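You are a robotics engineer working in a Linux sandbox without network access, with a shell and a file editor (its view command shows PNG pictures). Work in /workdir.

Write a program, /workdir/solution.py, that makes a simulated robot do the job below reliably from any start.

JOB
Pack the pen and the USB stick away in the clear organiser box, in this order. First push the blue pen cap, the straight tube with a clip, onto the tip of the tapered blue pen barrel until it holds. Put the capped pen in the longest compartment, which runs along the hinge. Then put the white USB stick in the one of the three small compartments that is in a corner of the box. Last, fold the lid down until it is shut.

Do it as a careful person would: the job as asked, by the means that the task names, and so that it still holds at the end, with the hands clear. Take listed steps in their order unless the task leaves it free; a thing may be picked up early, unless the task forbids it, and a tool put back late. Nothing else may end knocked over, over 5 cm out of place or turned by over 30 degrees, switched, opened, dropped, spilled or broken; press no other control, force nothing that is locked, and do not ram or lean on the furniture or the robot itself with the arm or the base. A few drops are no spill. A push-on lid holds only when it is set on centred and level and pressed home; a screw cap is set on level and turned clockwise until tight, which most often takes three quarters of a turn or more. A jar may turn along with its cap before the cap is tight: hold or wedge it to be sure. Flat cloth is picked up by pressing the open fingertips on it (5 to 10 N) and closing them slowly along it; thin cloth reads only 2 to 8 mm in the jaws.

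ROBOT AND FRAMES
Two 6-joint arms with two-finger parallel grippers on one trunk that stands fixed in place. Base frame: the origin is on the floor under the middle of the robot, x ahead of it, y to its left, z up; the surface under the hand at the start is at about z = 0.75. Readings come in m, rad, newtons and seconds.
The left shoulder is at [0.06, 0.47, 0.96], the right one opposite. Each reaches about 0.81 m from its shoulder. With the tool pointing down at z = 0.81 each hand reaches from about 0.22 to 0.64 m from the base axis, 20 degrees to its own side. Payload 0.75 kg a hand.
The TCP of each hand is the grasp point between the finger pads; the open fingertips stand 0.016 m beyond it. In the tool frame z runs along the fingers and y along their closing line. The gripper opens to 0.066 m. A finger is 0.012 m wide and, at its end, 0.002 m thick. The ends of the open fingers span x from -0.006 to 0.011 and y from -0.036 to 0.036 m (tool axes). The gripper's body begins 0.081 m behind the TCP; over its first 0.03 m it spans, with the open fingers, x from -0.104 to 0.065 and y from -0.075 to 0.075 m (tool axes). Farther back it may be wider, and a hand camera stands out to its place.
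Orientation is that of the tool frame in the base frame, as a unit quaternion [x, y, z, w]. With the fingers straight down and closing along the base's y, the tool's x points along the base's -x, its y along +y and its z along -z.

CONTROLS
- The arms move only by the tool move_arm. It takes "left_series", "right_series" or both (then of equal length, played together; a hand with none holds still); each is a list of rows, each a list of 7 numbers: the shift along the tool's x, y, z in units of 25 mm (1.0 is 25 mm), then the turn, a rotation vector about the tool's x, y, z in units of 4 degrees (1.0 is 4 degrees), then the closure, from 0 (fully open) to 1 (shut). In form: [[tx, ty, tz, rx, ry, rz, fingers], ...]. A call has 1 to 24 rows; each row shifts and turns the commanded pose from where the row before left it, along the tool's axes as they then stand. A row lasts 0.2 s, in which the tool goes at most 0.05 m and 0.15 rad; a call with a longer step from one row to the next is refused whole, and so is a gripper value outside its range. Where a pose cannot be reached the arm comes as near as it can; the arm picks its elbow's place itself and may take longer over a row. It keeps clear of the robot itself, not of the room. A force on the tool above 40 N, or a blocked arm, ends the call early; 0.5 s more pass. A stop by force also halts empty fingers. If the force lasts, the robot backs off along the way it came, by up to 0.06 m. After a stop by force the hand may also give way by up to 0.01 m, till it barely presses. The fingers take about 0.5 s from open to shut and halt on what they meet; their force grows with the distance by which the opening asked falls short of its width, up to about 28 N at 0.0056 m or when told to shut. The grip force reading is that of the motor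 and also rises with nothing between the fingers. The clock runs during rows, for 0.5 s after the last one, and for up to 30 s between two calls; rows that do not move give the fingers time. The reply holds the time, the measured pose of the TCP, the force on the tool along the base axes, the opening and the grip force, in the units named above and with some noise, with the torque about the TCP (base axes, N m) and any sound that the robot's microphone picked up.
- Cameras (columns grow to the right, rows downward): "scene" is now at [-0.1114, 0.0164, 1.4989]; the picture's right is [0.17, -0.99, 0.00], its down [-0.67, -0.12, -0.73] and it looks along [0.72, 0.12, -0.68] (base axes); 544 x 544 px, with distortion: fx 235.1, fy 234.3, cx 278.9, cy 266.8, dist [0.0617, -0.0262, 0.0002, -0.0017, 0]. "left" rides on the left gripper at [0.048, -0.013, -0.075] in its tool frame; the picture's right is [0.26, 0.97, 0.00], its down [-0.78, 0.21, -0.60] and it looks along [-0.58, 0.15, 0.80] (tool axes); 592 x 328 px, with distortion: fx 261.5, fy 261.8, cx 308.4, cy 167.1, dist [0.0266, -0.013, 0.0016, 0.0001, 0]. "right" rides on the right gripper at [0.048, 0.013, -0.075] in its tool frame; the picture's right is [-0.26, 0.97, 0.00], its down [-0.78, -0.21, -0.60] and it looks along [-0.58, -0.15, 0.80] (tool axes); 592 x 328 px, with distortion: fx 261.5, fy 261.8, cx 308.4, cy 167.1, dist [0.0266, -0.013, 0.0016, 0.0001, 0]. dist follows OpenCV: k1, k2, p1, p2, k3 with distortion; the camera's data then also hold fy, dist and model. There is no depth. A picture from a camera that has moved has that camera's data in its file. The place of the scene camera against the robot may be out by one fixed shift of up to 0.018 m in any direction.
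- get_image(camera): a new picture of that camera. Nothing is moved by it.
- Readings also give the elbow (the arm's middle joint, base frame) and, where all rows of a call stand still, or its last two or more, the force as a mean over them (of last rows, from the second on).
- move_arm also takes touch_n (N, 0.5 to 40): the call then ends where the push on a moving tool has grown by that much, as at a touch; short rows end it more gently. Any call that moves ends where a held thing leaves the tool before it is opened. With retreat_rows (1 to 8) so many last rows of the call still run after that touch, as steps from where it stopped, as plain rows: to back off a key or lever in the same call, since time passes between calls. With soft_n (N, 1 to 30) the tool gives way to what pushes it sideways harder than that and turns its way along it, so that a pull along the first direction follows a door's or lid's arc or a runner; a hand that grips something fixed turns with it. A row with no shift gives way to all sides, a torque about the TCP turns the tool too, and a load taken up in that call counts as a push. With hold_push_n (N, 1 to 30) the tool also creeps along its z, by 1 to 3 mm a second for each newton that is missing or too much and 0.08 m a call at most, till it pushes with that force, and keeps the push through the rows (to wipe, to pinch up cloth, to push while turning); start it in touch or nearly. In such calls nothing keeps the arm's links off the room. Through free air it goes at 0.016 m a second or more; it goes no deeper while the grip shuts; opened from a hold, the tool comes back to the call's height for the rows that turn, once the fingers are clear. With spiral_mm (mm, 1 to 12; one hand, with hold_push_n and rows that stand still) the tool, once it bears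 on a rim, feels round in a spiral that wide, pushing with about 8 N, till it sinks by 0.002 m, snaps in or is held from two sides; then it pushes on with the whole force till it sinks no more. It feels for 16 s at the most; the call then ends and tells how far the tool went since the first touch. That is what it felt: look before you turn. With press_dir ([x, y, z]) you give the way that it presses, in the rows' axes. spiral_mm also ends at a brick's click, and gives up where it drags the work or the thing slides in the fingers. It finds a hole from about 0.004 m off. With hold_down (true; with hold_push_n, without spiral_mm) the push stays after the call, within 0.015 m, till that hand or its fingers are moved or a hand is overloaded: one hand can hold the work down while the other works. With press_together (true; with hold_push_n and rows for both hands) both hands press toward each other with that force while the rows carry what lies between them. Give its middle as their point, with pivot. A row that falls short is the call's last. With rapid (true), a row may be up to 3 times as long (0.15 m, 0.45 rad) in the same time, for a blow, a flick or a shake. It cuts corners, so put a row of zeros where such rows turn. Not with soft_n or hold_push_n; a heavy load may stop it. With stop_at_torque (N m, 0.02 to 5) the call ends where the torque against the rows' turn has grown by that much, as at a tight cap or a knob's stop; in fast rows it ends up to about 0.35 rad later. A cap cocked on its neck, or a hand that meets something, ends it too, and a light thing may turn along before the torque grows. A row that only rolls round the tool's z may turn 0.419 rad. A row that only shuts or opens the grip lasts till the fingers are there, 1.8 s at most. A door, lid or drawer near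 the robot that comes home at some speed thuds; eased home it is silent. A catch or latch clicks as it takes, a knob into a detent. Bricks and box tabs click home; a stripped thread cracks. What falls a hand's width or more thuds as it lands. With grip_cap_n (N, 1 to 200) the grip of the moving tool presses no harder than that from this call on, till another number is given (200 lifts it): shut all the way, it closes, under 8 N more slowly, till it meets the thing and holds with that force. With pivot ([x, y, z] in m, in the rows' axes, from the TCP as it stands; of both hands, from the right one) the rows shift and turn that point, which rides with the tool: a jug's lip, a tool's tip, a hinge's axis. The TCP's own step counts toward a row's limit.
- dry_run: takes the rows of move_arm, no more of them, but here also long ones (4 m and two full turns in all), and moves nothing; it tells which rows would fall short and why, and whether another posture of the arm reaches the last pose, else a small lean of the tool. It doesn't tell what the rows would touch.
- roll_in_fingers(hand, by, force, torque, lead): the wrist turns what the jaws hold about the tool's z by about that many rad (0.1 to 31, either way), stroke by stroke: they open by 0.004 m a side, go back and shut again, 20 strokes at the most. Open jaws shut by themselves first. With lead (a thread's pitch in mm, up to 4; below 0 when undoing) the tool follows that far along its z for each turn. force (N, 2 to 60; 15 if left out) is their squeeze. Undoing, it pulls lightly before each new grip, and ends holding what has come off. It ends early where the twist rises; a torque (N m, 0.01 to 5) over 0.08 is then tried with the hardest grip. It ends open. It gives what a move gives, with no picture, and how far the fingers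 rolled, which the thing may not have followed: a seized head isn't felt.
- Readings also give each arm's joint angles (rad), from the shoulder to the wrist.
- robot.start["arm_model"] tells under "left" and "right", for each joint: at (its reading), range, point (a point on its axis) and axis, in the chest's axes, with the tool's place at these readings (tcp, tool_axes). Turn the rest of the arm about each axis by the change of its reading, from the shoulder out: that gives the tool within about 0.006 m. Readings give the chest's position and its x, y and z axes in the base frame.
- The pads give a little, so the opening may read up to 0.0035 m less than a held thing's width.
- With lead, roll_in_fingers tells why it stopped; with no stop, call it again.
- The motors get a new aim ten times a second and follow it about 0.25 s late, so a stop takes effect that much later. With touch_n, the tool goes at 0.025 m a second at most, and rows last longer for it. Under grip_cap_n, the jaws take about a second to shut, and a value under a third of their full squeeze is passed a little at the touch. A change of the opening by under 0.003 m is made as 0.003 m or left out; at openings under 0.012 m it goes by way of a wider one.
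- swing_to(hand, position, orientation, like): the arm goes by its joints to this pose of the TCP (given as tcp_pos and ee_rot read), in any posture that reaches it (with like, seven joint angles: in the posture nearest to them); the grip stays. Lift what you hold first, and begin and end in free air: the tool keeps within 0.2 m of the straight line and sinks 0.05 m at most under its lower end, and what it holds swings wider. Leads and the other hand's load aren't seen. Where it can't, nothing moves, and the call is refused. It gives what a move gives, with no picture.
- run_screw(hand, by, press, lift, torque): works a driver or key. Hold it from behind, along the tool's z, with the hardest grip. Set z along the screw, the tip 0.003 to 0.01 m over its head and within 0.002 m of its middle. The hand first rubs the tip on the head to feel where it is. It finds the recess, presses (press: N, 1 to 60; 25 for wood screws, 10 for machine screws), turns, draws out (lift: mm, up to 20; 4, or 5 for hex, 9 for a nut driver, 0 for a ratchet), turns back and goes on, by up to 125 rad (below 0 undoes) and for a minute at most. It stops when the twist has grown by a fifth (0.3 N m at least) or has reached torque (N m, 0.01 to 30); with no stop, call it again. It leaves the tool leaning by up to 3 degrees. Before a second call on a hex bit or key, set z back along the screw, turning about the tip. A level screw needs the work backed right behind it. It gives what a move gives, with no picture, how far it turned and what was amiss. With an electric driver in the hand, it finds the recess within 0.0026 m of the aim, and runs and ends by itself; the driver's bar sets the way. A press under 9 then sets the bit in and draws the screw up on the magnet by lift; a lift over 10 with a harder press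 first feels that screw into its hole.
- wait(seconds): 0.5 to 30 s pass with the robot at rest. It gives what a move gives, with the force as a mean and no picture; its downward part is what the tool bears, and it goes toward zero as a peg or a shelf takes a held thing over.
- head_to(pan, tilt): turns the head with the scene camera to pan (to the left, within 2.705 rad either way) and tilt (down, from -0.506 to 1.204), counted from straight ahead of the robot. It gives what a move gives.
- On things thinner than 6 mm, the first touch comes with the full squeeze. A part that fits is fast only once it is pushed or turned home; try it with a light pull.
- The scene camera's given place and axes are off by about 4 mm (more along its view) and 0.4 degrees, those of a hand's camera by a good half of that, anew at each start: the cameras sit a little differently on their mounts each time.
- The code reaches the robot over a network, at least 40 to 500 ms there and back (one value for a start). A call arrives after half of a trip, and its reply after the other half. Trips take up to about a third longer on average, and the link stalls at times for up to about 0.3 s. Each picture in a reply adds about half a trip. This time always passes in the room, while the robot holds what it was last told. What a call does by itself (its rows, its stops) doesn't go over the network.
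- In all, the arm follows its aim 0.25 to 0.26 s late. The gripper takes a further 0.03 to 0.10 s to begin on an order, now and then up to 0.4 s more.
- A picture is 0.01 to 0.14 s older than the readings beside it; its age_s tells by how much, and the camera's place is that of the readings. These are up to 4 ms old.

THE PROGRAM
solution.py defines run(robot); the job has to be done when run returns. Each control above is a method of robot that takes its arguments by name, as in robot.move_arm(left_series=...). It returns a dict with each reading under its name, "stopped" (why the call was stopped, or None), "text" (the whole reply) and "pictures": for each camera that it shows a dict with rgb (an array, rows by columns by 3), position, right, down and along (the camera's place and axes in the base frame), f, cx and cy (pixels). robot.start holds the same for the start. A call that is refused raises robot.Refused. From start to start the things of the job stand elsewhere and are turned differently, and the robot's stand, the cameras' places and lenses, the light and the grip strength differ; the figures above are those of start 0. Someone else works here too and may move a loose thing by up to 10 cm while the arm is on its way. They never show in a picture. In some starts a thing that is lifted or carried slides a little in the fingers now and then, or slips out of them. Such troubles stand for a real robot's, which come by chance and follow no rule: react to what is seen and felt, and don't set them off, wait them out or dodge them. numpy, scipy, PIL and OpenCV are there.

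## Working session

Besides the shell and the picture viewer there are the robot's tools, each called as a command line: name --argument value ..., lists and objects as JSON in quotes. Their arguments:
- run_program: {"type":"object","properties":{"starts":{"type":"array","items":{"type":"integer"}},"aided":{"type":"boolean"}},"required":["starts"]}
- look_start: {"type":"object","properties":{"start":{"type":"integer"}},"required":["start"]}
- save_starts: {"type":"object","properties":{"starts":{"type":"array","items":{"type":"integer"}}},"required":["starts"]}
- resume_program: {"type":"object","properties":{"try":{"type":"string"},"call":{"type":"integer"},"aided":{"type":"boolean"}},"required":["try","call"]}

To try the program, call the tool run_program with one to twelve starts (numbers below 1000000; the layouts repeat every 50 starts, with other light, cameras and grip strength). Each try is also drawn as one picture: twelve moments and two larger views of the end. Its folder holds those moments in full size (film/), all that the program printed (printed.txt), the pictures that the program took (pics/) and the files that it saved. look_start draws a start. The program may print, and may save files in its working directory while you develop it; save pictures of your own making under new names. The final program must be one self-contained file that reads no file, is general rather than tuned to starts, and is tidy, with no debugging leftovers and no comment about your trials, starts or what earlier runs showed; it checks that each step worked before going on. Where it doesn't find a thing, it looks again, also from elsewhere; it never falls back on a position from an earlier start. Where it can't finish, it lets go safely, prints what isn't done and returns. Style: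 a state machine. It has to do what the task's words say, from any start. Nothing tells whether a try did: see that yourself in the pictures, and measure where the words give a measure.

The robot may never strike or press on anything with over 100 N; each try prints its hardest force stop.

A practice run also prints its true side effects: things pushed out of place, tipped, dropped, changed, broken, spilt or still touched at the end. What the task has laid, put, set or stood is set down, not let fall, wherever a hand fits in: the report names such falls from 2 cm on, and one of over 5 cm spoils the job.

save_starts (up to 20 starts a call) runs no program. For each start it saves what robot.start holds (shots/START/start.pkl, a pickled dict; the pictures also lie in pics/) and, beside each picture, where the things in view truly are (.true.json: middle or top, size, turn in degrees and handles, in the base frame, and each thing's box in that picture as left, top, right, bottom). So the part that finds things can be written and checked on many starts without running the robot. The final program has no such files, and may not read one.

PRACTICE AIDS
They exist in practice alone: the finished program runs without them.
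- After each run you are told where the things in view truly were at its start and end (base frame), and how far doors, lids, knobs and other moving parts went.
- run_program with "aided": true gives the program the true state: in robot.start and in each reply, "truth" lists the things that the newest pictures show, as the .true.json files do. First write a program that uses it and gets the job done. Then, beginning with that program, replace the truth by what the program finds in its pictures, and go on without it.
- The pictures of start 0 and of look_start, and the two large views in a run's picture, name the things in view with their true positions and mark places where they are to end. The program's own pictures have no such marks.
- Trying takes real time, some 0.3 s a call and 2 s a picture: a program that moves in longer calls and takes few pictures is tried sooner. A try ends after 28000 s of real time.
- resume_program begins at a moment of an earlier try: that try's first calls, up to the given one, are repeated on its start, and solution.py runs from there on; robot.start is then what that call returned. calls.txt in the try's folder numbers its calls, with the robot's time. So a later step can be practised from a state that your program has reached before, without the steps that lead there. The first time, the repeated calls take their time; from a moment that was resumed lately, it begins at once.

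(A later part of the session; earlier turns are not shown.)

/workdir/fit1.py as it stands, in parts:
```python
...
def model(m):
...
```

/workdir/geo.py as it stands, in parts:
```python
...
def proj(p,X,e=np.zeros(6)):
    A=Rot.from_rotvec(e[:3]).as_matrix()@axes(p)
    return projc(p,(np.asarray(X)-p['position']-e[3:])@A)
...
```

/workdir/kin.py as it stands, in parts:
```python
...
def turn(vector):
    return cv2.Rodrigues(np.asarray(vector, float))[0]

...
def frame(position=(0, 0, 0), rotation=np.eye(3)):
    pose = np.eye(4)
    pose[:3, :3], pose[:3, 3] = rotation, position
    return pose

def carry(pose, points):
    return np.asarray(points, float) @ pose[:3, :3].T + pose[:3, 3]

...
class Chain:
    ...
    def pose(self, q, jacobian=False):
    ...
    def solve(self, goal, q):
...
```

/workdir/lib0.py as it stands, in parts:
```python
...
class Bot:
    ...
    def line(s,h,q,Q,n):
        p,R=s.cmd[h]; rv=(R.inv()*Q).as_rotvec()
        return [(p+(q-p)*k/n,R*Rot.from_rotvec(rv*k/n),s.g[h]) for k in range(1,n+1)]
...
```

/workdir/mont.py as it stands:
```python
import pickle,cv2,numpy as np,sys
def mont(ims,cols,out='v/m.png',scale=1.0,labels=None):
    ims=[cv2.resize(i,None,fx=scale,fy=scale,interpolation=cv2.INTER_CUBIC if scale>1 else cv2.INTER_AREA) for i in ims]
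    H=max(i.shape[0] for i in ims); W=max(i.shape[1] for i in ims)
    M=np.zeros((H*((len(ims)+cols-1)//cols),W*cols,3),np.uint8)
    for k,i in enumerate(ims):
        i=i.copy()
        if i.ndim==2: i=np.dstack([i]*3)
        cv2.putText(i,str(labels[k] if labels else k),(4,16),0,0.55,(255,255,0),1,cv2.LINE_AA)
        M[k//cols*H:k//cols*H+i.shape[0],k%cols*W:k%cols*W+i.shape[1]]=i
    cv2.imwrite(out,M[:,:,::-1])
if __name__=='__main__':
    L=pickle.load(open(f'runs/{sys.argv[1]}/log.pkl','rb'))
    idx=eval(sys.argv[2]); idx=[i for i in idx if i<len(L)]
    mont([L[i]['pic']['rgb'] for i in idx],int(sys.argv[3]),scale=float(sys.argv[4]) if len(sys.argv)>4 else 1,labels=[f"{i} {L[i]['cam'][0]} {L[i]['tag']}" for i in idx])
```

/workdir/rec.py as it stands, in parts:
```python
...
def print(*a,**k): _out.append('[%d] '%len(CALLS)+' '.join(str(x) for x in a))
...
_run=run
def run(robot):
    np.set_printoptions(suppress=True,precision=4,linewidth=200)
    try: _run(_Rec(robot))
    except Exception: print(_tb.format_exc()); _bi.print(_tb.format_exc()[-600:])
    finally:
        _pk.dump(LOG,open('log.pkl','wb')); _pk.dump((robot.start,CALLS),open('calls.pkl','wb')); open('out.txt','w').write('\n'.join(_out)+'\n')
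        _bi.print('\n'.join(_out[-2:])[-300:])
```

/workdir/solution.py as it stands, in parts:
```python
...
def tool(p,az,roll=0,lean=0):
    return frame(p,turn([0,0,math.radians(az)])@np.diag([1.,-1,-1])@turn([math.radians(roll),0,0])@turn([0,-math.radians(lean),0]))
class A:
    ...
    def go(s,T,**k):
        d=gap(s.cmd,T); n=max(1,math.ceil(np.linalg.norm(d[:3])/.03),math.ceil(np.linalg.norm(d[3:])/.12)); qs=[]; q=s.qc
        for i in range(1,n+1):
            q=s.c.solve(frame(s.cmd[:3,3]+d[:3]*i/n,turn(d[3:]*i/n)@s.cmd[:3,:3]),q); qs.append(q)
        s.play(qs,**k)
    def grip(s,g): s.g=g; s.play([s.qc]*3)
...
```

run_program --starts '[0]' --aided true

```text
start 0: the program ran to its end; ended at 159 s after 105 calls; force stops 0; side effects: none; picture: runs/005_start0/film.png
truly, at the start (base frame, m): pen barrel middle [0.29, 0.0, 0.756], turned -90.0 degrees; organiser's long back compartment top [0.504, 0.018, 0.752], turned -90.0 degrees; wide USB stick middle [0.364, -0.149, 0.755], turned -48.0 degrees; organiser's right small compartment top [0.411, -0.056, 0.752], turned -90.0 degrees; organiser lid middle [0.564, 0.07, 0.904], turned to 86.0 degrees (shut 0.0, open 191.0); organiser latch middle [0.543, 0.07, 1.01], turned to 26.0 degrees (shut 0.0, open 80.0); pen cap middle [0.259, 0.15, 0.758], turned -90.0 degrees; organiser box middle [0.457, 0.07, 0.777], turned -90.0 degrees
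truly, at the end (base frame, m): pen barrel middle [0.29, 0.0, 0.756], turned -90.0 degrees; wide USB stick middle [0.364, -0.149, 0.755], turned -48.0 degrees; organiser lid middle [0.564, 0.07, 0.904], turned to 86.0 degrees (shut 0.0, open 191.0); pen cap middle [0.259, 0.15, 0.758], turned -90.0 degrees; organiser box middle [0.457, 0.07, 0.777], turned -90.0 degrees; cable port cover middle [0.75, -0.05, 0.744], turned -90.0 degrees
truly, parts that move: organiser lid turns from 0 (shut) to 191 (open) degrees: 86 at the start, 86 to 86 on the way, 86 at the end; organiser latch turns from 0 (shut) to 80 (open) degrees: 26 at the start, 26 to 26 on the way, 26 at the end
ght_joint angles: [0.902, 0.623, 0.0, 1.707, 1.84, 0.616, -0.66]
right_elbow: [0.198, -0.2947, 1.1691]
right joints allow a turn about the tool's z of: [3.665, -2.269]
chest position: [0.0, 0.0001, 0.9599]
chest axes: [[1.0, 0.0, 0.0], [0.0, 1.0, 0.0], [0.0, 0.0, 1.0]]
head pan, tilt: [0.002, 0.901]
```

```bash
cd /workdir; head -42 runs/005_start0/out.txt; python3 mont.py 005_start0 "[1,2,3,4,5,6,7,8]" 3
```

```text
[1] sync [ 0.0993 -0.8222 -1.293   0.4262  1.202  -0.7121]
[2] sync [ 0.6714 -1.1436 -1.4637 -3.5713  0.6032 -0.0196]
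[13] left 0 [6.1, 3.9, -3.3, -1.3, 6.9, 6.3]
[19] left 1 [-1.5, -2.5, -37.5, -34.8, -3.6, -5.8]
[25] left 2 [1.0, -0.5, -10.8, -9.7, 5.3, 1.9]
[31] left 3 [4.3, 2.4, -9.4, -9.4, 2.2, 0.2]
[37] left 4 [11.5, 9.7, 0.4, 1.8, 10.2, 10.8]
[43] left 5 [10.8, 10.7, -5.6, -1.6, 11.3, 11.2]
[44] sync [  1.7357 -10.2349  -5.7401   0.2475   5.9749   3.5963]
[51] right 0 [6.4, 5.9, -2.4, -2.4, 5.2, 3.6]
[57] right 1 [-0.9, -6.6, -40.5, -37.6, 2.6, -0.9]
[63] right 2 [6.6, 4.9, -14.6, -11.7, 7.3, 4.0]
[69] right 3 [6.3, 4.5, -3.0, -2.9, -1.4, -3.2]
[75] right 4 [7.4, 8.8, -7.7, -6.0, 11.4, 11.0]
[81] right 5 [11.0, 3.8, -6.2, -5.8, 4.3, 4.1]
[82] sync [  1.1901 -12.3288  -3.7877  -1.8275   4.9097   4.1329]
[86] 0 0.066 0.0
[88] 0.4 0.04 0.2
[90] 0.8 0.013 0.0
[92] 1 0.0 21.7
[102] t: 158.7
left_tcp_pos: [0.263, 0.0638, 0.8623]
left_ee_rot: [0.975, 0.0, -0.009, 0.224]
left_ft_force: [7.5, -11.2, -6.0]
left_torque: [0.17, 0.26, -0.11]
left_opening: 0.013
left_grip_force: 0.1
left_joint angles: [0.997, 0.3, 0.0, 1.944, 0.485, 0.572, -2.513]
left_elbow: [0.139, 0.348, 1.2289]
right_tcp_pos: [0.3325, 0.0544, 0.8724]
right_ee_rot: [0.003, 0.852, 0.524, -0.005]
right_ft_force: [-8.1, -11.7, 4.7]
right_torque: [0.26, 0.16, 0.23]
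right_opening: 0.0129
right_grip_force: 0.0
right_joint angles: [0.902, 0.623, 0.0, 1.707, 1.84, 0.616, -0.66]
right_elbow: [0.198, -0.2947, 1.1691]
right joints allow a turn about the tool's z of: [3.665, -2.269]
chest position: [0.0, 0.0001, 0.9599]
chest axes: [[1.0, 0.0, 0.0], [0.0, 1.0, 0.0], [0.0, 0.0, 1.0]]
head pan, tilt: [0.002, 0.901]
```

View /workdir/v/m.png

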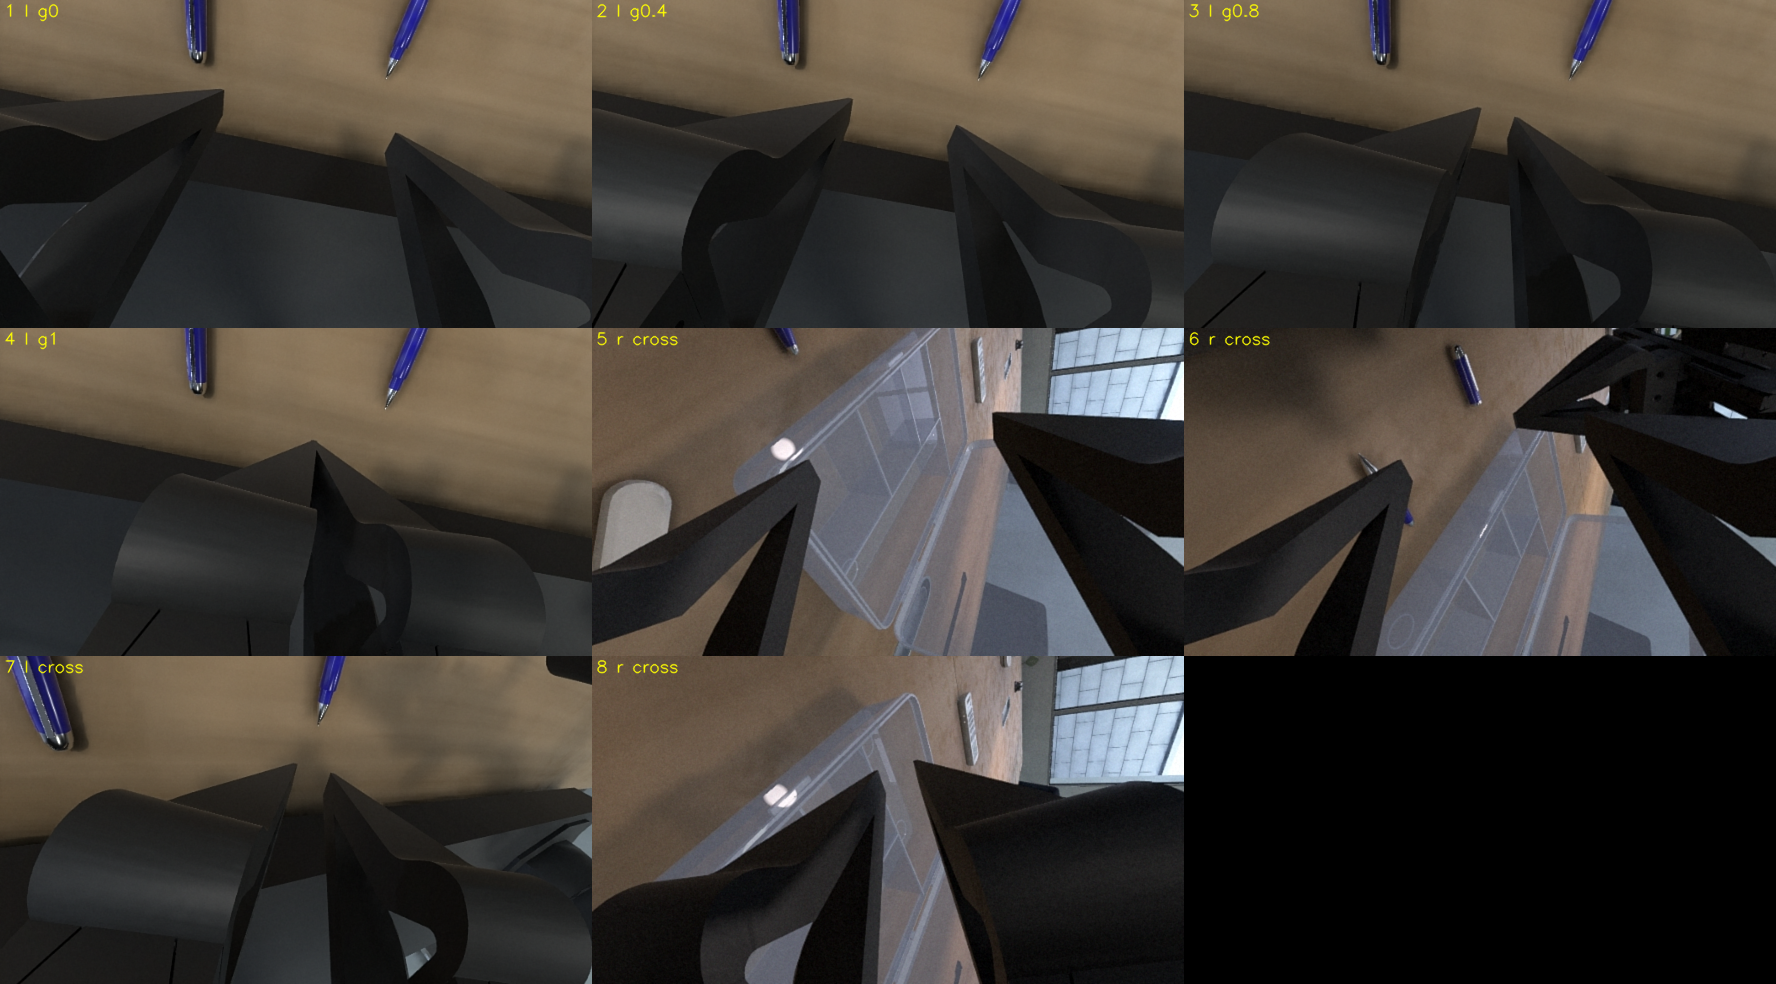

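```bash
cd /workdir; cat > st1.py <<'E'
from kin import *
import pickle, geo
np.set_printoptions(suppress=True,precision=2,linewidth=200)
st,calls=pickle.load(open('runs/005_start0/calls.pkl','rb'))
for h in('left','right'):
    c=Chain(st['arm_model'][h],np.array([0,0,.96])); cmd=c.pose(c.zero); X=[];Y=[]
    for n,k,r in calls:
        if n=='swing_to' and k['hand']==h: cmd=frame(k['position'],Rotation.from_quat(k['orientation']).as_matrix())
        for row in k.get(h+'_series',[]): cmd=cmd@frame(np.array(row[:3])*.025,turn(np.radians(row[3:6])*4))
        if n=='wait':
            q=c.solve(frame(r[h+'_tcp_pos'],Rotation.from_quat(r[h+'_ee_rot']).as_matrix()),np.array(r[h+'_joint angles'])[c.used])
            qc=c.solve(cmd,q); J=c.pose(q,True)[1]
            X.append(qc-q); Y.append(-J.T@np.r_[r[h+'_mean force'],r[h+'_torque']])
    X=np.array(X);Y=np.array(Y)
    for j in range(6):
        a,b=np.polyfit(X[:,j],Y[:,j],1); print(h,j,'K',round(a,1),'zero at mrad',round(-b/a*1000,1),'resid',np.std(Y[:,j]-a*X[:,j]-b).round(3),'range',Y[:,j].min().round(2),Y[:,j].max().round(2))
# fingertip apexes
def apex(p,u0,d):
    g=p['rgb'].astype(np.float32).max(2); x0,y0=int(u0[0])-20,int(u0[1])-20
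    w=cv2.resize(cv2.GaussianBlur(g,(0,0),.6)[y0:y0+41,x0:x0+41],None,fx=4,fy=4,interpolation=cv2.INTER_CUBIC)
    lo,hi=np.percentile(w,5),np.percentile(w,60); lab,n=ndimage.label(w<(lo+hi)/2); k=np.bincount(lab[lab>0]).argmax()
    q=np.argwhere(lab==k)[:,::-1]; s=q@np.array(d); return (q[s>s.max()-1.5].mean(0)+.5)/4-.5+[x0,y0],lo,hi
for h,spec in(('left',[((223,89),(.8,-.6)),((395,133),(-.05,-1))]),('right',[((401,85),(-.8,-.6)),((218,132),(.05,-1))])):
    U=[];rays=[]
    for s in range(30):
        d=pickle.load(open(f'shots/{s}/start.pkl','rb')); p=d['pictures'][h]
        u=[apex(p,*sp)[0] for sp in spec]; U.append(np.ravel(u))
        T=Chain(d['arm_model'][h],np.array([0,0,.96])).tool; Ti=np.linalg.inv(T)
        cam=carry(Ti,p['position']); r=geo.ray(p,u)@Ti[:3,:3].T
        rays.append(cam+r*((.016-cam[2])/r[:,2])[:,None])
    U=np.array(U); print(h,'cam',cam*1000,np.median(U,0),U.std(0)); print(np.median(rays,0)*1000, np.std(rays,0)*1000)
    print(np.round(U[:8]))
E
python3 st1.py
python3 - <<'E'
import pickle,numpy as np,geo
from mont import mont
L=pickle.load(open('/workdir/runs/005_start0/log.pkl','rb'))
mont([L[0]['pic']['rgb'],L[9]['pic']['rgb']],2,scale=1.7)
E
```

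```text
left 0 K 10.5 zero at mrad -2.7 resid 0.119 range -0.27 0.24
left 1 K 64.8 zero at mrad -14.5 resid 0.503 range -1.14 1.61
left 2 K 169.4 zero at mrad -1.8 resid 1.128 range -3.91 2.5
left 3 K 7.0 zero at mrad -2.4 resid 0.092 range -0.19 0.21
left 4 K 74.0 zero at mrad 3.9 resid 0.604 range -1.99 2.18
left 5 K 2.9 zero at mrad -2.1 resid 0.045 range -0.16 0.1
right 0 K 29.8 zero at mrad -0.2 resid 0.159 range -0.39 0.32
right 1 K 83.8 zero at mrad -14.6 resid 0.652 range -2.53 1.94
right 2 K 438.8 zero at mrad -3.6 resid 0.97 range -4.37 2.79
right 3 K -18.2 zero at mrad -1.5 resid 0.077 range -0.23 0.17
right 4 K -26.4 zero at mrad 10.0 resid 0.96 range -2.65 1.63
right 5 K 3.4 zero at mrad 4.5 resid 0.03 range -0.11 0.05
left cam [ 47.38 -12.05 -75.94] [223.64  88.35 397.85 131.03] [3.76 4.21 4.26 3.21]
[[  7.77 -33.32  16.  ]
 [  7.67  34.61  16.  ]] [[1.59 1.54 0.  ]
 [1.54 1.93 0.  ]]
[[223.  90. 396. 133.]
 [227.  85. 400. 129.]
 [226.  89. 399. 131.]
 [229.  93. 401. 136.]
 [218.  81. 393. 126.]
 [220.  87. 395. 131.]
 [224.  88. 394. 131.]
 [225.  89. 392. 130.]]
right cam [ 47.01  12.93 -74.93] [392.64  88.2  221.69 131.05] [5.16 3.53 3.54 3.2 ]
[[  8.24  32.77  16.  ]
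 [  8.07 -33.71  16.  ]] [[1.29 1.84 0.  ]
 [1.38 1.64 0.  ]]
[[400.  85. 216. 132.]
 [394.  91. 222. 134.]
 [392.  89. 223. 131.]
 [394.  88. 217. 132.]
 [392.  85. 222. 127.]
 [391.  90. 217. 133.]
 [401.  90. 222. 134.]
 [389.  97. 223. 139.]]
```

View /workdir/v/m.png

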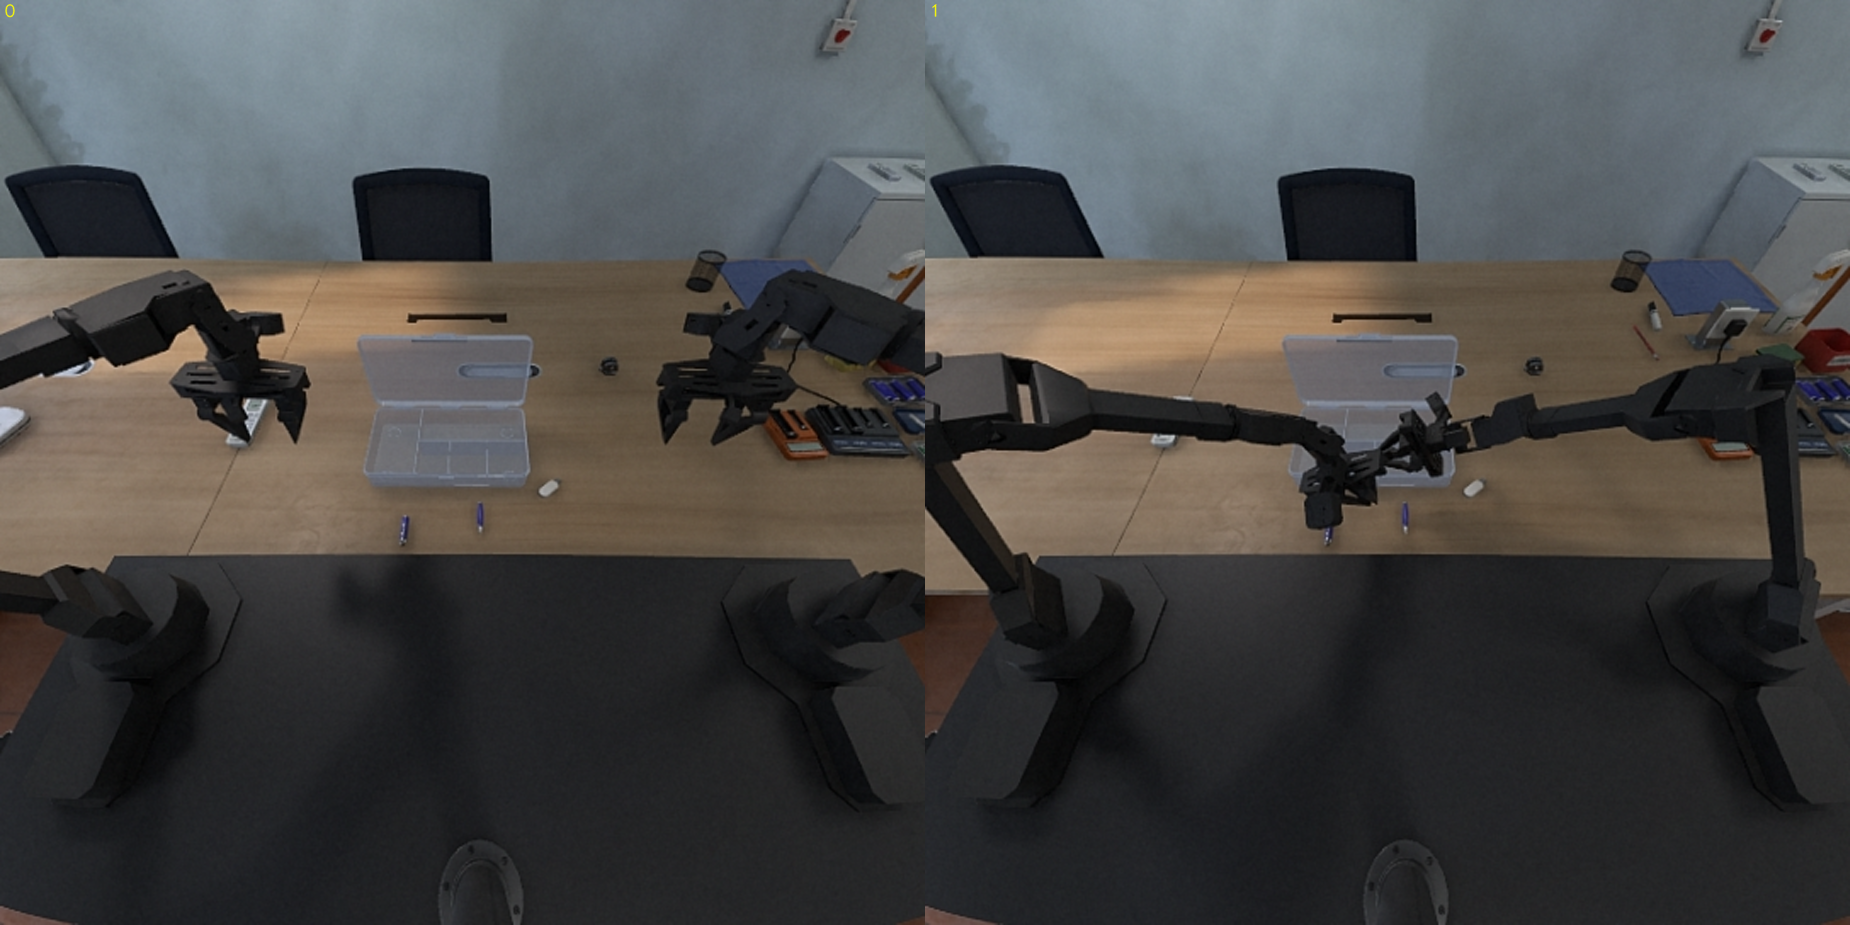

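```bash
cd /workdir; python3 - <<'E'
s=open('e.py').read(); s=s[:s.index('def run(robot)')]
open('ea.py','w').write(s)
E
cat > e.py <<'E'
def run(robot):
    L=A(robot,'left'); R=A(robot,'right')
    L.go(tool([.27,.3,1.05],180))
    robot.head_to(pan=0,tilt=.6); 
    R.go(tool([.27,-.1,1.15],180)); R.grip(.8)
    R.go(tool([.2,-.06,1.25],180,-80)); 
    for a in(0,-1,-2):
        T=tool([.2,-.06,1.28],180,-90)@frame(rotation=turn([0,0,math.radians(-32-45*a)]))
        R.go(T); R.last=robot.wait(seconds=1); robot.get_image(camera='scene')
E
cat kin.py ea.py e.py rec.py > solution.py
```

```text
(no output)
```

run_program --starts '[9]' --aided true

```text
start 9: the program ran to its end; ended at 19 s after 14 calls; force stops 0; side effects: none; picture: runs/006_start9/film.png
truly, at the start (base frame, m): pen barrel middle [0.29, 0.0, 0.756], turned -90.0 degrees; organiser's long back compartment top [0.504, 0.018, 0.752], turned -90.0 degrees; wide USB stick middle [0.355, -0.152, 0.755], turned -98.0 degrees; organiser's right small compartment top [0.411, -0.056, 0.752], turned -90.0 degrees; organiser lid middle [0.564, 0.07, 0.904], turned to 86.0 degrees (shut 0.0, open 191.0); organiser latch middle [0.543, 0.07, 1.01], turned to 26.0 degrees (shut 0.0, open 80.0); pen cap middle [0.259, 0.15, 0.758], turned -90.0 degrees; organiser box middle [0.457, 0.07, 0.777], turned -90.0 degrees
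truly, at the end (base frame, m): pen barrel middle [0.29, 0.0, 0.756], turned -90.0 degrees; organiser's long back compartment top [0.504, 0.018, 0.752], turned -90.0 degrees; wide USB stick middle [0.355, -0.152, 0.755], turned -98.0 degrees; organiser's right small compartment top [0.411, -0.056, 0.752], turned -90.0 degrees; organiser lid middle [0.564, 0.07, 0.904], turned to 86.0 degrees (shut 0.0, open 191.0); pen cap middle [0.259, 0.15, 0.758], turned -90.0 degrees; organiser latch middle [0.543, 0.07, 1.01], turned to 26.0 degrees (shut 0.0, open 80.0); organiser box middle [0.457, 0.07, 0.777], turned -90.0 degrees
truly, parts that move: organiser lid turns from 0 (shut) to 191 (open) degrees: 86 at the start, 86 to 86 on the way, 86 at the end; organiser latch turns from 0 (shut) to 80 (open) degrees: 26 at the start, 26 to 26 on the way, 26 at the end
```

```bash
cd /workdir; python3 - <<'E'
import pickle,numpy as np,geo,cv2
from kin import *
from mont import mont
L=pickle.load(open('/workdir/runs/006_start9/log.pkl','rb'))
ims=[]
for l,ax in ((L[0],None),(L[2],None)):
    T=frame(l['read']['right_tcp_pos'],Rotation.from_quat(l['read']['right_ee_rot']).as_matrix())
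    c=carry(np.linalg.inv(T),l['pic']['position']); ax=0 if abs(c[1])>abs(c[0]) else 1; print(c,ax)
    u,z=np.meshgrid(np.arange(-130,130,.3333)*1e-3,np.arange(-230,40,.3333)*1e-3)
    P=np.zeros(u.shape+(3,)); P[...,ax]=u; P[...,2]=z
    uv=geo.proj(l['pic'],carry(T,P)).astype(np.float32)
    im=cv2.remap(l['pic']['rgb'],uv[...,0],uv[...,1],cv2.INTER_CUBIC); im=(255*(im/255.)**.55).astype(np.uint8)
    for k in range(-120,130,20): cv2.line(im,((k+130)*3,0),((k+130)*3,810),(255,0,0) if k==0 else (0,200,0),1); cv2.putText(im,str(k),((k+130)*3,800),0,.4,(255,255,0))
    for k in range(-220,40,20): cv2.line(im,(0,(k+230)*3),(780,(k+230)*3),(255,0,0) if k==0 else (0,200,0),1); cv2.putText(im,str(k),(0,(k+230)*3),0,.4,(255,255,0))
    ims.append(im)
mont(ims,2)
E
```

```text
[0.13332398 0.3623479  0.05661816] 0
[ 0.36392251 -0.13062351  0.0568729 ] 1
```

View /workdir/v/m.png

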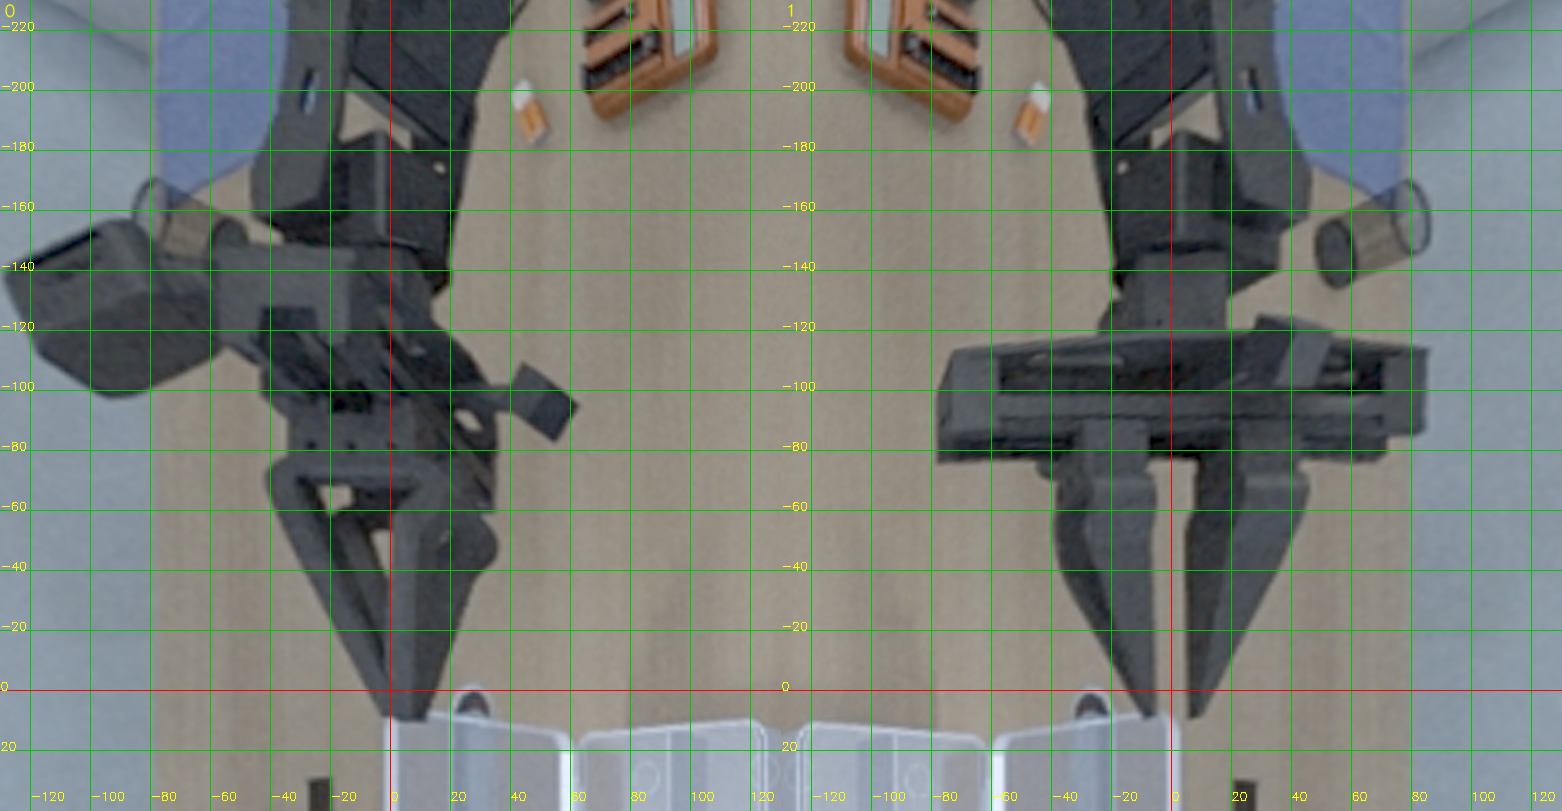

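```bash
cd /workdir; mkdir -p src; cat > src/a_base.py <<'E'
"""Cap the pen, pack it and the USB stick in the organiser box, and shut the lid.

Lengths are in metres. A pose is a 4 x 4 matrix in the base frame. "As read" is what the motors
report; every other pose is corrected by a calibration made on the box at the start of the job.
"""
import math

import cv2
import numpy as np
from scipy import ndimage
from scipy.optimize import least_squares
from scipy.spatial.transform import Rotation

TABLE = 0.75
UP = np.array([0.0, 0.0, 1.0])


class Setback(Exception):
    """A step did not work; the state machine decides how to go on."""


# ---------------------------------------------------------------- geometry

def turn(vector):
    return cv2.Rodrigues(np.asarray(vector, float))[0]


def turn_vector(matrix):
    return Rotation.from_matrix(matrix).as_rotvec()


def unit(vector):
    vector = np.asarray(vector, float)
    return vector / np.linalg.norm(vector, axis=-1, keepdims=True)


def frame(position=(0, 0, 0), rotation=np.eye(3)):
    pose = np.eye(4)
    pose[:3, :3], pose[:3, 3] = rotation, position
    return pose


def flat_frame(x, y, yaw):
    return frame((x, y, TABLE), turn(UP * yaw))


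def carry(pose, points):
    return np.asarray(points, float) @ pose[:3, :3].T + pose[:3, 3]


def shifted(pose, shift):
    return frame(pose[:3, 3] + shift, pose[:3, :3])


def gap(a, b):
    """Shift and turn, along the base axes, that take pose a to pose b."""
    return np.r_[b[:3, 3] - a[:3, 3], turn_vector(b[:3, :3] @ a[:3, :3].T)]


def bearing(direction):
    return math.degrees(math.atan2(direction[1], direction[0]))


def hand_pose(position, heading, roll=0.0, pitch=0.0):
    """Fingers down and tool x at the heading, then rolled about tool x and pitched about tool y."""
    a, b, c = np.radians([heading, roll, pitch])
    return frame(position, turn([0, 0, a]) @ np.diag([1.0, -1, -1]) @ turn([b, 0, 0]) @ turn([0, c, 0]))


class Chain:
    """The kinematics of one arm."""

    def __init__(self, model, chest):
        self.used = [j for j, (low, high) in enumerate(model["range"]) if high > low]
        self.zero = np.array(model["at"])[self.used]
        self.low, self.high = np.array(model["range"])[self.used].T
        self.axes = unit(np.array(model["axis"])[self.used])
        self.points = np.array(model["point"])[self.used] + chest
        axes = Rotation.from_matrix(np.transpose(model["tool_axes"])).as_matrix()
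        self.tool = frame(np.add(model["tcp"], chest), axes)

    def links(self, q):
        moved = [np.eye(4)]
        for axis, point, angle in zip(self.axes, self.points, q - self.zero):
            rotation = turn(axis * angle)
            moved.append(moved[-1] @ frame(point - rotation @ point, rotation))
        return moved

    def pose(self, q):
        return self.links(q)[-1] @ self.tool

    def solve(self, goal, q):
        """The joint angles near q that give the pose, or None."""
        for _ in range(40):
            links = self.links(q)
            pose = links[-1] @ self.tool
            miss = gap(pose, goal)
            if np.abs(miss).max() < 1e-6:
                return q
            axes = [link[:3, :3] @ axis for link, axis in zip(links, self.axes)]
            points = [carry(link, point) for link, point in zip(links, self.points)]
            jac = np.vstack([np.cross(axes, pose[:3, 3] - points).T, np.transpose(axes)])
            step = np.linalg.solve(jac.T @ jac + 1e-6 * np.eye(6), jac.T @ miss)
            q = q + step * min(1.0, 0.3 / np.abs(step).max())
        return None


# ---------------------------------------------------------------- pictures

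class View:
    """A picture with the pose of its camera (x right, y down, z along the view)."""

    def __init__(self, picture):
        self.rgb = np.asarray(picture["rgb"], np.float32)
        self.lens = np.array([[picture["f"], 0, picture["cx"]],
                              [0, picture.get("fy", picture["f"]), picture["cy"]], [0, 0, 1]])
        self.dist = np.array(picture.get("dist", np.zeros(5)), float)
        axes = np.transpose([picture["right"], picture["down"], picture["along"]])
        self.as_read = frame(picture["position"], Rotation.from_matrix(axes).as_matrix())
        self.pose = self.as_read

    def pixels(self, local):
        depth = np.maximum(local[..., 2], 1e-3)
        x, y = local[..., 0] / depth, local[..., 1] / depth
        k1, k2, p1, p2, k3 = self.dist
        r2 = np.minimum(x * x + y * y, 2.5)
        scale = 1 + r2 * (k1 + r2 * (k2 + r2 * k3))
        plane = np.stack([x * scale + 2 * p1 * x * y + p2 * (r2 + 2 * x * x),
                          y * scale + 2 * p2 * x * y + p1 * (r2 + 2 * y * y)], -1)
        return plane * self.lens.diagonal()[:2] + self.lens[:2, 2]

    def project(self, points, pose=None):
        pose = self.pose if pose is None else pose
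        return self.pixels((np.asarray(points) - pose[:3, 3]) @ pose[:3, :3])

    def rays(self, pixels):
        plane = cv2.undistortPoints(np.array(pixels, float).reshape(-1, 1, 2), self.lens, self.dist)
        return unit(np.c_[plane[:, 0], np.ones(len(plane))] @ self.pose[:3, :3].T)

    def on_level(self, pixels, height):
        rays = self.rays(pixels)
        return self.pose[:3, 3] + rays * ((height - self.pose[2, 3]) / rays[:, 2:])

    def ridges(self):
        """How much thin lines stand out brighter than their surroundings."""
        blue = cv2.GaussianBlur(self.rgb[..., 2], (0, 0), 0.7)
        ground = cv2.morphologyEx(blue, cv2.MORPH_OPEN, cv2.getStructuringElement(cv2.MORPH_ELLIPSE, (7, 7)))
        return np.minimum((blue - ground) / (ground + 0.5 * blue.mean()), 0.2)


def sample(image, pixels, outside=0.0):
    return ndimage.map_coordinates(image, [pixels[..., 1], pixels[..., 0]], order=1, cval=outside)

E
cat > src/b_box.py <<'E'

# ---------------------------------------------------------------- the box
# Its frame: origin on the table under its middle, x toward the hinge, y along the hinge.

RIM = 0.054
HINGE = np.array([0.104, 0.0, 0.053])
LID_LENGTH = 0.203
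LONG_COMPARTMENT = np.array([[-0.002, -0.168], [0.097, 0.065]])
CORNER_COMPARTMENT = np.array([[-0.093, -0.168], [-0.003, -0.085]])


def box_lines():
    """Points on the box's bright lines, their directions, and how well each line marks a place."""
    straight = [((-0.095, -0.15), (-0.095, 0.15), 0.3), ((0.099, -0.15), (0.099, 0.15), 0.0),
                ((-0.07, 0.17), (0.08, 0.17), 0.3), ((-0.07, -0.17), (0.08, -0.17), 0.3),
                ((-0.0025, -0.16), (-0.0025, 0.06), 1.0), ((-0.08, 0.0656), (0.085, 0.0656), 1.0),
                ((-0.08, -0.0836), (-0.01, -0.0836), 1.0), ((-0.08, -0.0038), (-0.01, -0.0038), 1.0)]
    rows = []
    for a, b, trust in straight:
        for point in np.linspace(a, b, round(math.dist(a, b) / 0.008)):
            rows.append([*point, RIM, *unit(np.subtract(b, a)), 0, trust])
    for x in (-0.0607, 0.0655):
        for y in (-0.135, 0.135):
            for angle in np.arange(12) * math.pi / 6:
                c, s = math.cos(angle), math.sin(angle)
                rows.append([x + 0.0136 * c, y + 0.0136 * s, 0.003, -s, c, 0, 1.0])
    rows = np.array(rows)
    return rows[:, :3], rows[:, 3:6], rows[:, 6]


BOX_POINTS, BOX_DIRECTIONS, BOX_TRUST = box_lines()


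class BoxMatch:
    """The bright lines of a picture that lie within reach (pixels) of where the box's should be."""

    def __init__(self, view, box, reach):
        self.view = view
        pixels = view.project(carry(box, BOX_POINTS))
        along = unit(view.project(carry(box, BOX_POINTS + 1e-3 * BOX_DIRECTIONS)) - pixels)
        across = along[:, ::-1] * [-1, 1]
        steps = np.arange(-reach, reach + 0.01, 0.25)
        line, ridges = pixels[:, None] + steps[:, None] * across[:, None], view.ridges()
        strength = np.mean([sample(ridges, line + k * along[:, None]) for k in (-1, 0, 1)], 0)
        best = (strength * np.exp(-0.5 * (steps / reach) ** 2)).argmax(1)
        found = (strength.max(1) > 0.035) & (best > 0) & (best < len(steps) - 1) & (BOX_TRUST > 0)
        self.points, self.weighted = BOX_POINTS[found], (across * BOX_TRUST[:, None])[found]
        self.pixels = (pixels + steps[best, None] * across)[found]

    def misses(self, box, camera):
        return ((self.view.project(carry(box, self.points), camera) - self.pixels) * self.weighted).sum(1)

    def support(self, box):
        """How many of the matched points agree with this pose of the box."""
        misses = self.misses(box, self.view.pose) / np.linalg.norm(self.weighted, axis=1)
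        return int((np.abs(misses) < 0.8).sum())


def robust_fit(misses, start):
    return least_squares(misses, start, loss="soft_l1", f_scale=0.5, x_scale="jac", max_nfev=30).x


def find_box(view):
    """The box's x, y and yaw from a picture of the whole table, and how many points support it."""
    cell, half = 0.003, 66
    xs, ys = np.arange(0.1, 0.9, cell), np.arange(-0.55, 0.55, cell)
    grid = np.stack([*np.meshgrid(xs, ys, indexing="ij"), np.full((len(xs), len(ys)), TABLE + RIM)], -1)
    plan = sample(np.minimum(view.ridges(), 0.08), view.project(grid)).astype(np.float32)
    best = (-np.inf, None)
    for yaw in np.radians(np.arange(-60, 61, 2)):
        cells = np.round(BOX_POINTS[BOX_POINTS[:, 2] == RIM] @ turn(UP * yaw).T / cell).astype(int) + half
        lines = np.zeros((2 * half + 1,) * 2, np.float32)
        lines[cells[:, 0], cells[:, 1]] = 1
        pattern = cv2.GaussianBlur(lines, (0, 0), 1.2) - cv2.GaussianBlur(lines, (0, 0), 5)
        _, score, _, (j, i) = cv2.minMaxLoc(cv2.matchTemplate(plan, pattern, cv2.TM_CCORR))
        if score > best[0]:
            best = (score, np.array([xs[i + half], ys[j + half], yaw]))
    place = best[1]
    for reach in (3, 2):
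        match, start = BoxMatch(view, flat_frame(*place), reach), place
        place = robust_fit(lambda p: np.r_[match.misses(flat_frame(*p), view.pose), (p - start) * 10], start)
    return place, match.support(flat_frame(*place))


def aim_at_box(view, box, spread):
    """Correct a hand picture's camera pose, wrong by up to spread degrees, till the box fits."""
    ridges = cv2.GaussianBlur(np.minimum(view.ridges(), 0.12), (0, 0), 2.0)
    ridges -= cv2.GaussianBlur(ridges, (0, 0), 8.0)
    fine, coarse = np.arange(-spread, spread + 0.1, 0.75), np.arange(-spread, spread + 0.1, 2.0)
    turns = np.radians(np.stack(np.meshgrid(fine, fine, coarse), -1).reshape(-1, 3))
    turns = Rotation.from_rotvec(turns).as_matrix()
    local = carry(np.linalg.inv(view.pose) @ box, BOX_POINTS)
    scores = np.concatenate([sample(ridges, view.pixels(local @ part)).sum(1) for part in np.array_split(turns, 8)])
    start = view.pose @ frame(rotation=turns[scores.argmax()])
    change = np.zeros(6)
    view.pose = start
    for reach in (7, 5, 3):
        match = BoxMatch(view, box, reach)
        change = robust_fit(lambda c: np.r_[match.misses(box, start @ frame(c[:3], turn(c[3:]))), c * 30], change)
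        view.pose = start @ frame(change[:3], turn(change[3:]))
    return match

E
cat > t1.py <<'E'
exec(open('src/a_base.py').read()+open('src/b_box.py').read())
import pickle,json,time
np.set_printoptions(suppress=True,precision=1,linewidth=200)
out=[]
for s in range(30):
    d=pickle.load(open(f'shots/{s}/start.pkl','rb')); T={t['name']:t for t in json.load(open(f'shots/{s}/pics/000_scene.true.json'))['things']}
    t0=time.time(); v=View(d['pictures']['scene']); p,n=find_box(v); t1=time.time()
    o=[s,(p[:2]-T['organiser box']['centre'][:2])*1000,round(math.degrees(p[2]),1),n]
    for h in('left','right'):
        v=View(d['pictures'][h]); m=aim_at_box(v,flat_frame(*p),9); g=gap(v.as_read,v.pose); o+=[h[0],m.support(flat_frame(*p)),np.degrees(g[3:]),(g[:3]*1000).round()]
    print(*o)
print(t1-t0,time.time()-t1,len(BOX_POINTS))
E
python3 t1.py
```

```text
0 [ 3.6 -8.8] 0.3 147 l 131 [-0.7  1.4 -2.2] [ 1. -3.  1.] r 120 [2.8 3.5 2.2] [  6. -15.  -0.]
1 [30.8  1.4] 0.4 127 l 86 [ 1.2 -2.4  1.8] [16.  1. -5.] r 143 [1.8 0.4 3.3] [27. -3.  1.]
2 [12.1  7.7] 0.4 93 l 166 [-1.9 -0.1  4. ] [7. 3. 2.] r 120 [0.7 1.1 1.1] [12.  8.  2.]
3 [ 15.5 -11.1] 0.3 149 l 149 [-0.1 -4.2  1. ] [  6. -24.  -6.] r 119 [-1.1 -0.8  2.9] [ 13. -19.  -5.]
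4 [4.7 7.4] 0.1 114 l 139 [-1.  -0.7 -1.2] [ 1. 11. -1.] r 121 [3.7 0.  0.2] [-3.  9.  4.]
5 [ 5.8 -4.5] 0.0 130 l 158 [ 2.5 -2.5  0.6] [ 8. -6. -7.] r 134 [ 3.8 -0.9  1.1] [-1. -2.  0.]
6 [16.8 -1.2] 0.1 96 l 100 [-0.8 -0.2 -0.2] [12. -3. -1.] r 59 [1.9 9.1 6.1] [  8.  -5. -10.]
7 [19.3 -2. ] 0.7 125 l 138 [-1.4 -2.7  3.1] [  8. -13.  -2.] r 153 [-0.3 -1.8  1.9] [14. -1. -1.]
8 [15.1 -2.6] 0.2 126 l 106 [ 3.   1.1 -2.7] [18. -0. -4.] r 106 [ 1.5 -0.5 -0.6] [11. -5.  1.]
9 [ 1.4 -9.1] 0.2 155 l 133 [1.4 1.4 0.8] [ 3. -3.  1.] r 134 [ 0.1 -3.  -0.2] [ -4. -10.  -5.]
10 [9.8 7. ] -0.1 95 l 126 [ 0.2  1.7 -1.9] [12.  7. -0.] r 118 [-1.9 -0.9  1.5] [  8.   5. -11.]
11 [18.9 -4.8] 0.3 137 l 134 [ 0.1 -0.8  2.6] [ 14. -12.  -3.] r 142 [-0.7 -2.3  0.5] [13. -2. -5.]
12 [11.5 -3.3] -0.4 137 l 143 [ 0.4 -1.6  0.9] [ 9. -3. -3.] r 119 [0.5 0.3 0.8] [ 8. -4.  4.]
13 [15.1  9.3] 0.4 134 l 115 [ 0.2  0.5 -7. ] [18. 13. -4.] r 125 [2.6 3.2 1. ] [14.  2.  2.]
14 [16.2  0.9] -0.0 167 l 144 [ 1.  -3.2 -0.5] [ 10.   1. -10.] r 125 [ 0.3 -2.7  5. ] [ 9.  2. -5.]
15 [12.  -9.5] 0.0 71 l 113 [ 1.1  0.8 -1. ] [16. -8.  2.] r 111 [ 0.9 -1.1  0.5] [18. -5.  5.]
16 [8.4 7.1] 0.3 93 l 120 [0.7 0.5 2.6] [9. 4. 1.] r 106 [ 1.8 -1.8  1.6] [ 8. 12.  0.]
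17 [-5.9 -4.9] -0.1 120 l 136 [ 1.6 -1.2 -0.8] [-11.   1.  -4.] r 128 [-1.9 -3.7 -1.6] [-11.   4.  -6.]
18 [3.8 3.8] -0.2 89 l 132 [-1.2  1.9 -0.3] [ 1.  8. -5.] r 121 [ 0.9  0.2 -3.4] [ 1.  7. -4.]
19 [ 3.9 -3.6] -0.1 111 l 130 [-2.1  2.6 -0.7] [ 1. -1. -0.] r 134 [-1.1 -2.7 -0.2] [-2.  2.  4.]
20 [ 9.7 -3. ] -0.1 146 l 139 [-4.6  3.6  1.4] [3. 1. 7.] r 134 [-1.5 -1.9 -3.2] [ 9.  3. -6.]
21 [-2.2 -2.7] 0.2 118 l 147 [-2.   1.6 -1.8] [-5.  0. -0.] r 125 [-0.  -0.4 -0.6] [-3. -5. -2.]
22 [2.9 2.6] -0.2 163 l 141 [ 1.  -0.7 -1.9] [ 1.  2. -5.] r 94 [0.  3.5 2.7] [ 1. -1.  5.]
23 [7.5 3.9] 0.6 115 l 141 [ 1.2 -0.7 -1.3] [ 7.  4. -7.] r 129 [-1.6 -0.7 -1.4] [ 9.  1. -1.]
24 [3.5 3.6] 0.5 149 l 146 [ 1.2 -4.  -0.1] [-7. -9. -5.] r 139 [ 2.5 -0.2 -0.5] [-2.  4.  1.]
25 [-4.1 -2.1] 0.4 140 l 152 [-2.4 -0.5  3. ] [-16.  -4.   6.] r 121 [-3.3 -0.9  0.9] [-3. -4.  1.]
26 [9.8 3.2] -0.1 147 l 133 [2.1 1.4 0.3] [11.  8. -0.] r 109 [-0.1 -1.   0.7] [ 3.  2. -7.]
27 [21.3  4.2] -0.1 119 l 138 [-2.6  0.8  2.4] [16. -1. -5.] r 109 [-1.5 -3.6 -1.9] [12. 14. -0.]
28 [16.9  2.5] 0.8 131 l 138 [-0.4 -2.4  6.9] [15. -8. -8.] r 77 [-0.4  1.2  1.2] [25. -8.  6.]
29 [ 0.8 -3.4] 0.3 153 l 142 [ 1.2 -0.8 -2.4] [-2. -0. -6.] r 130 [-1.1  0.2 -3. ] [ 4. -3.  0.]
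0.13890290260314941 0.35988664627075195 229
```

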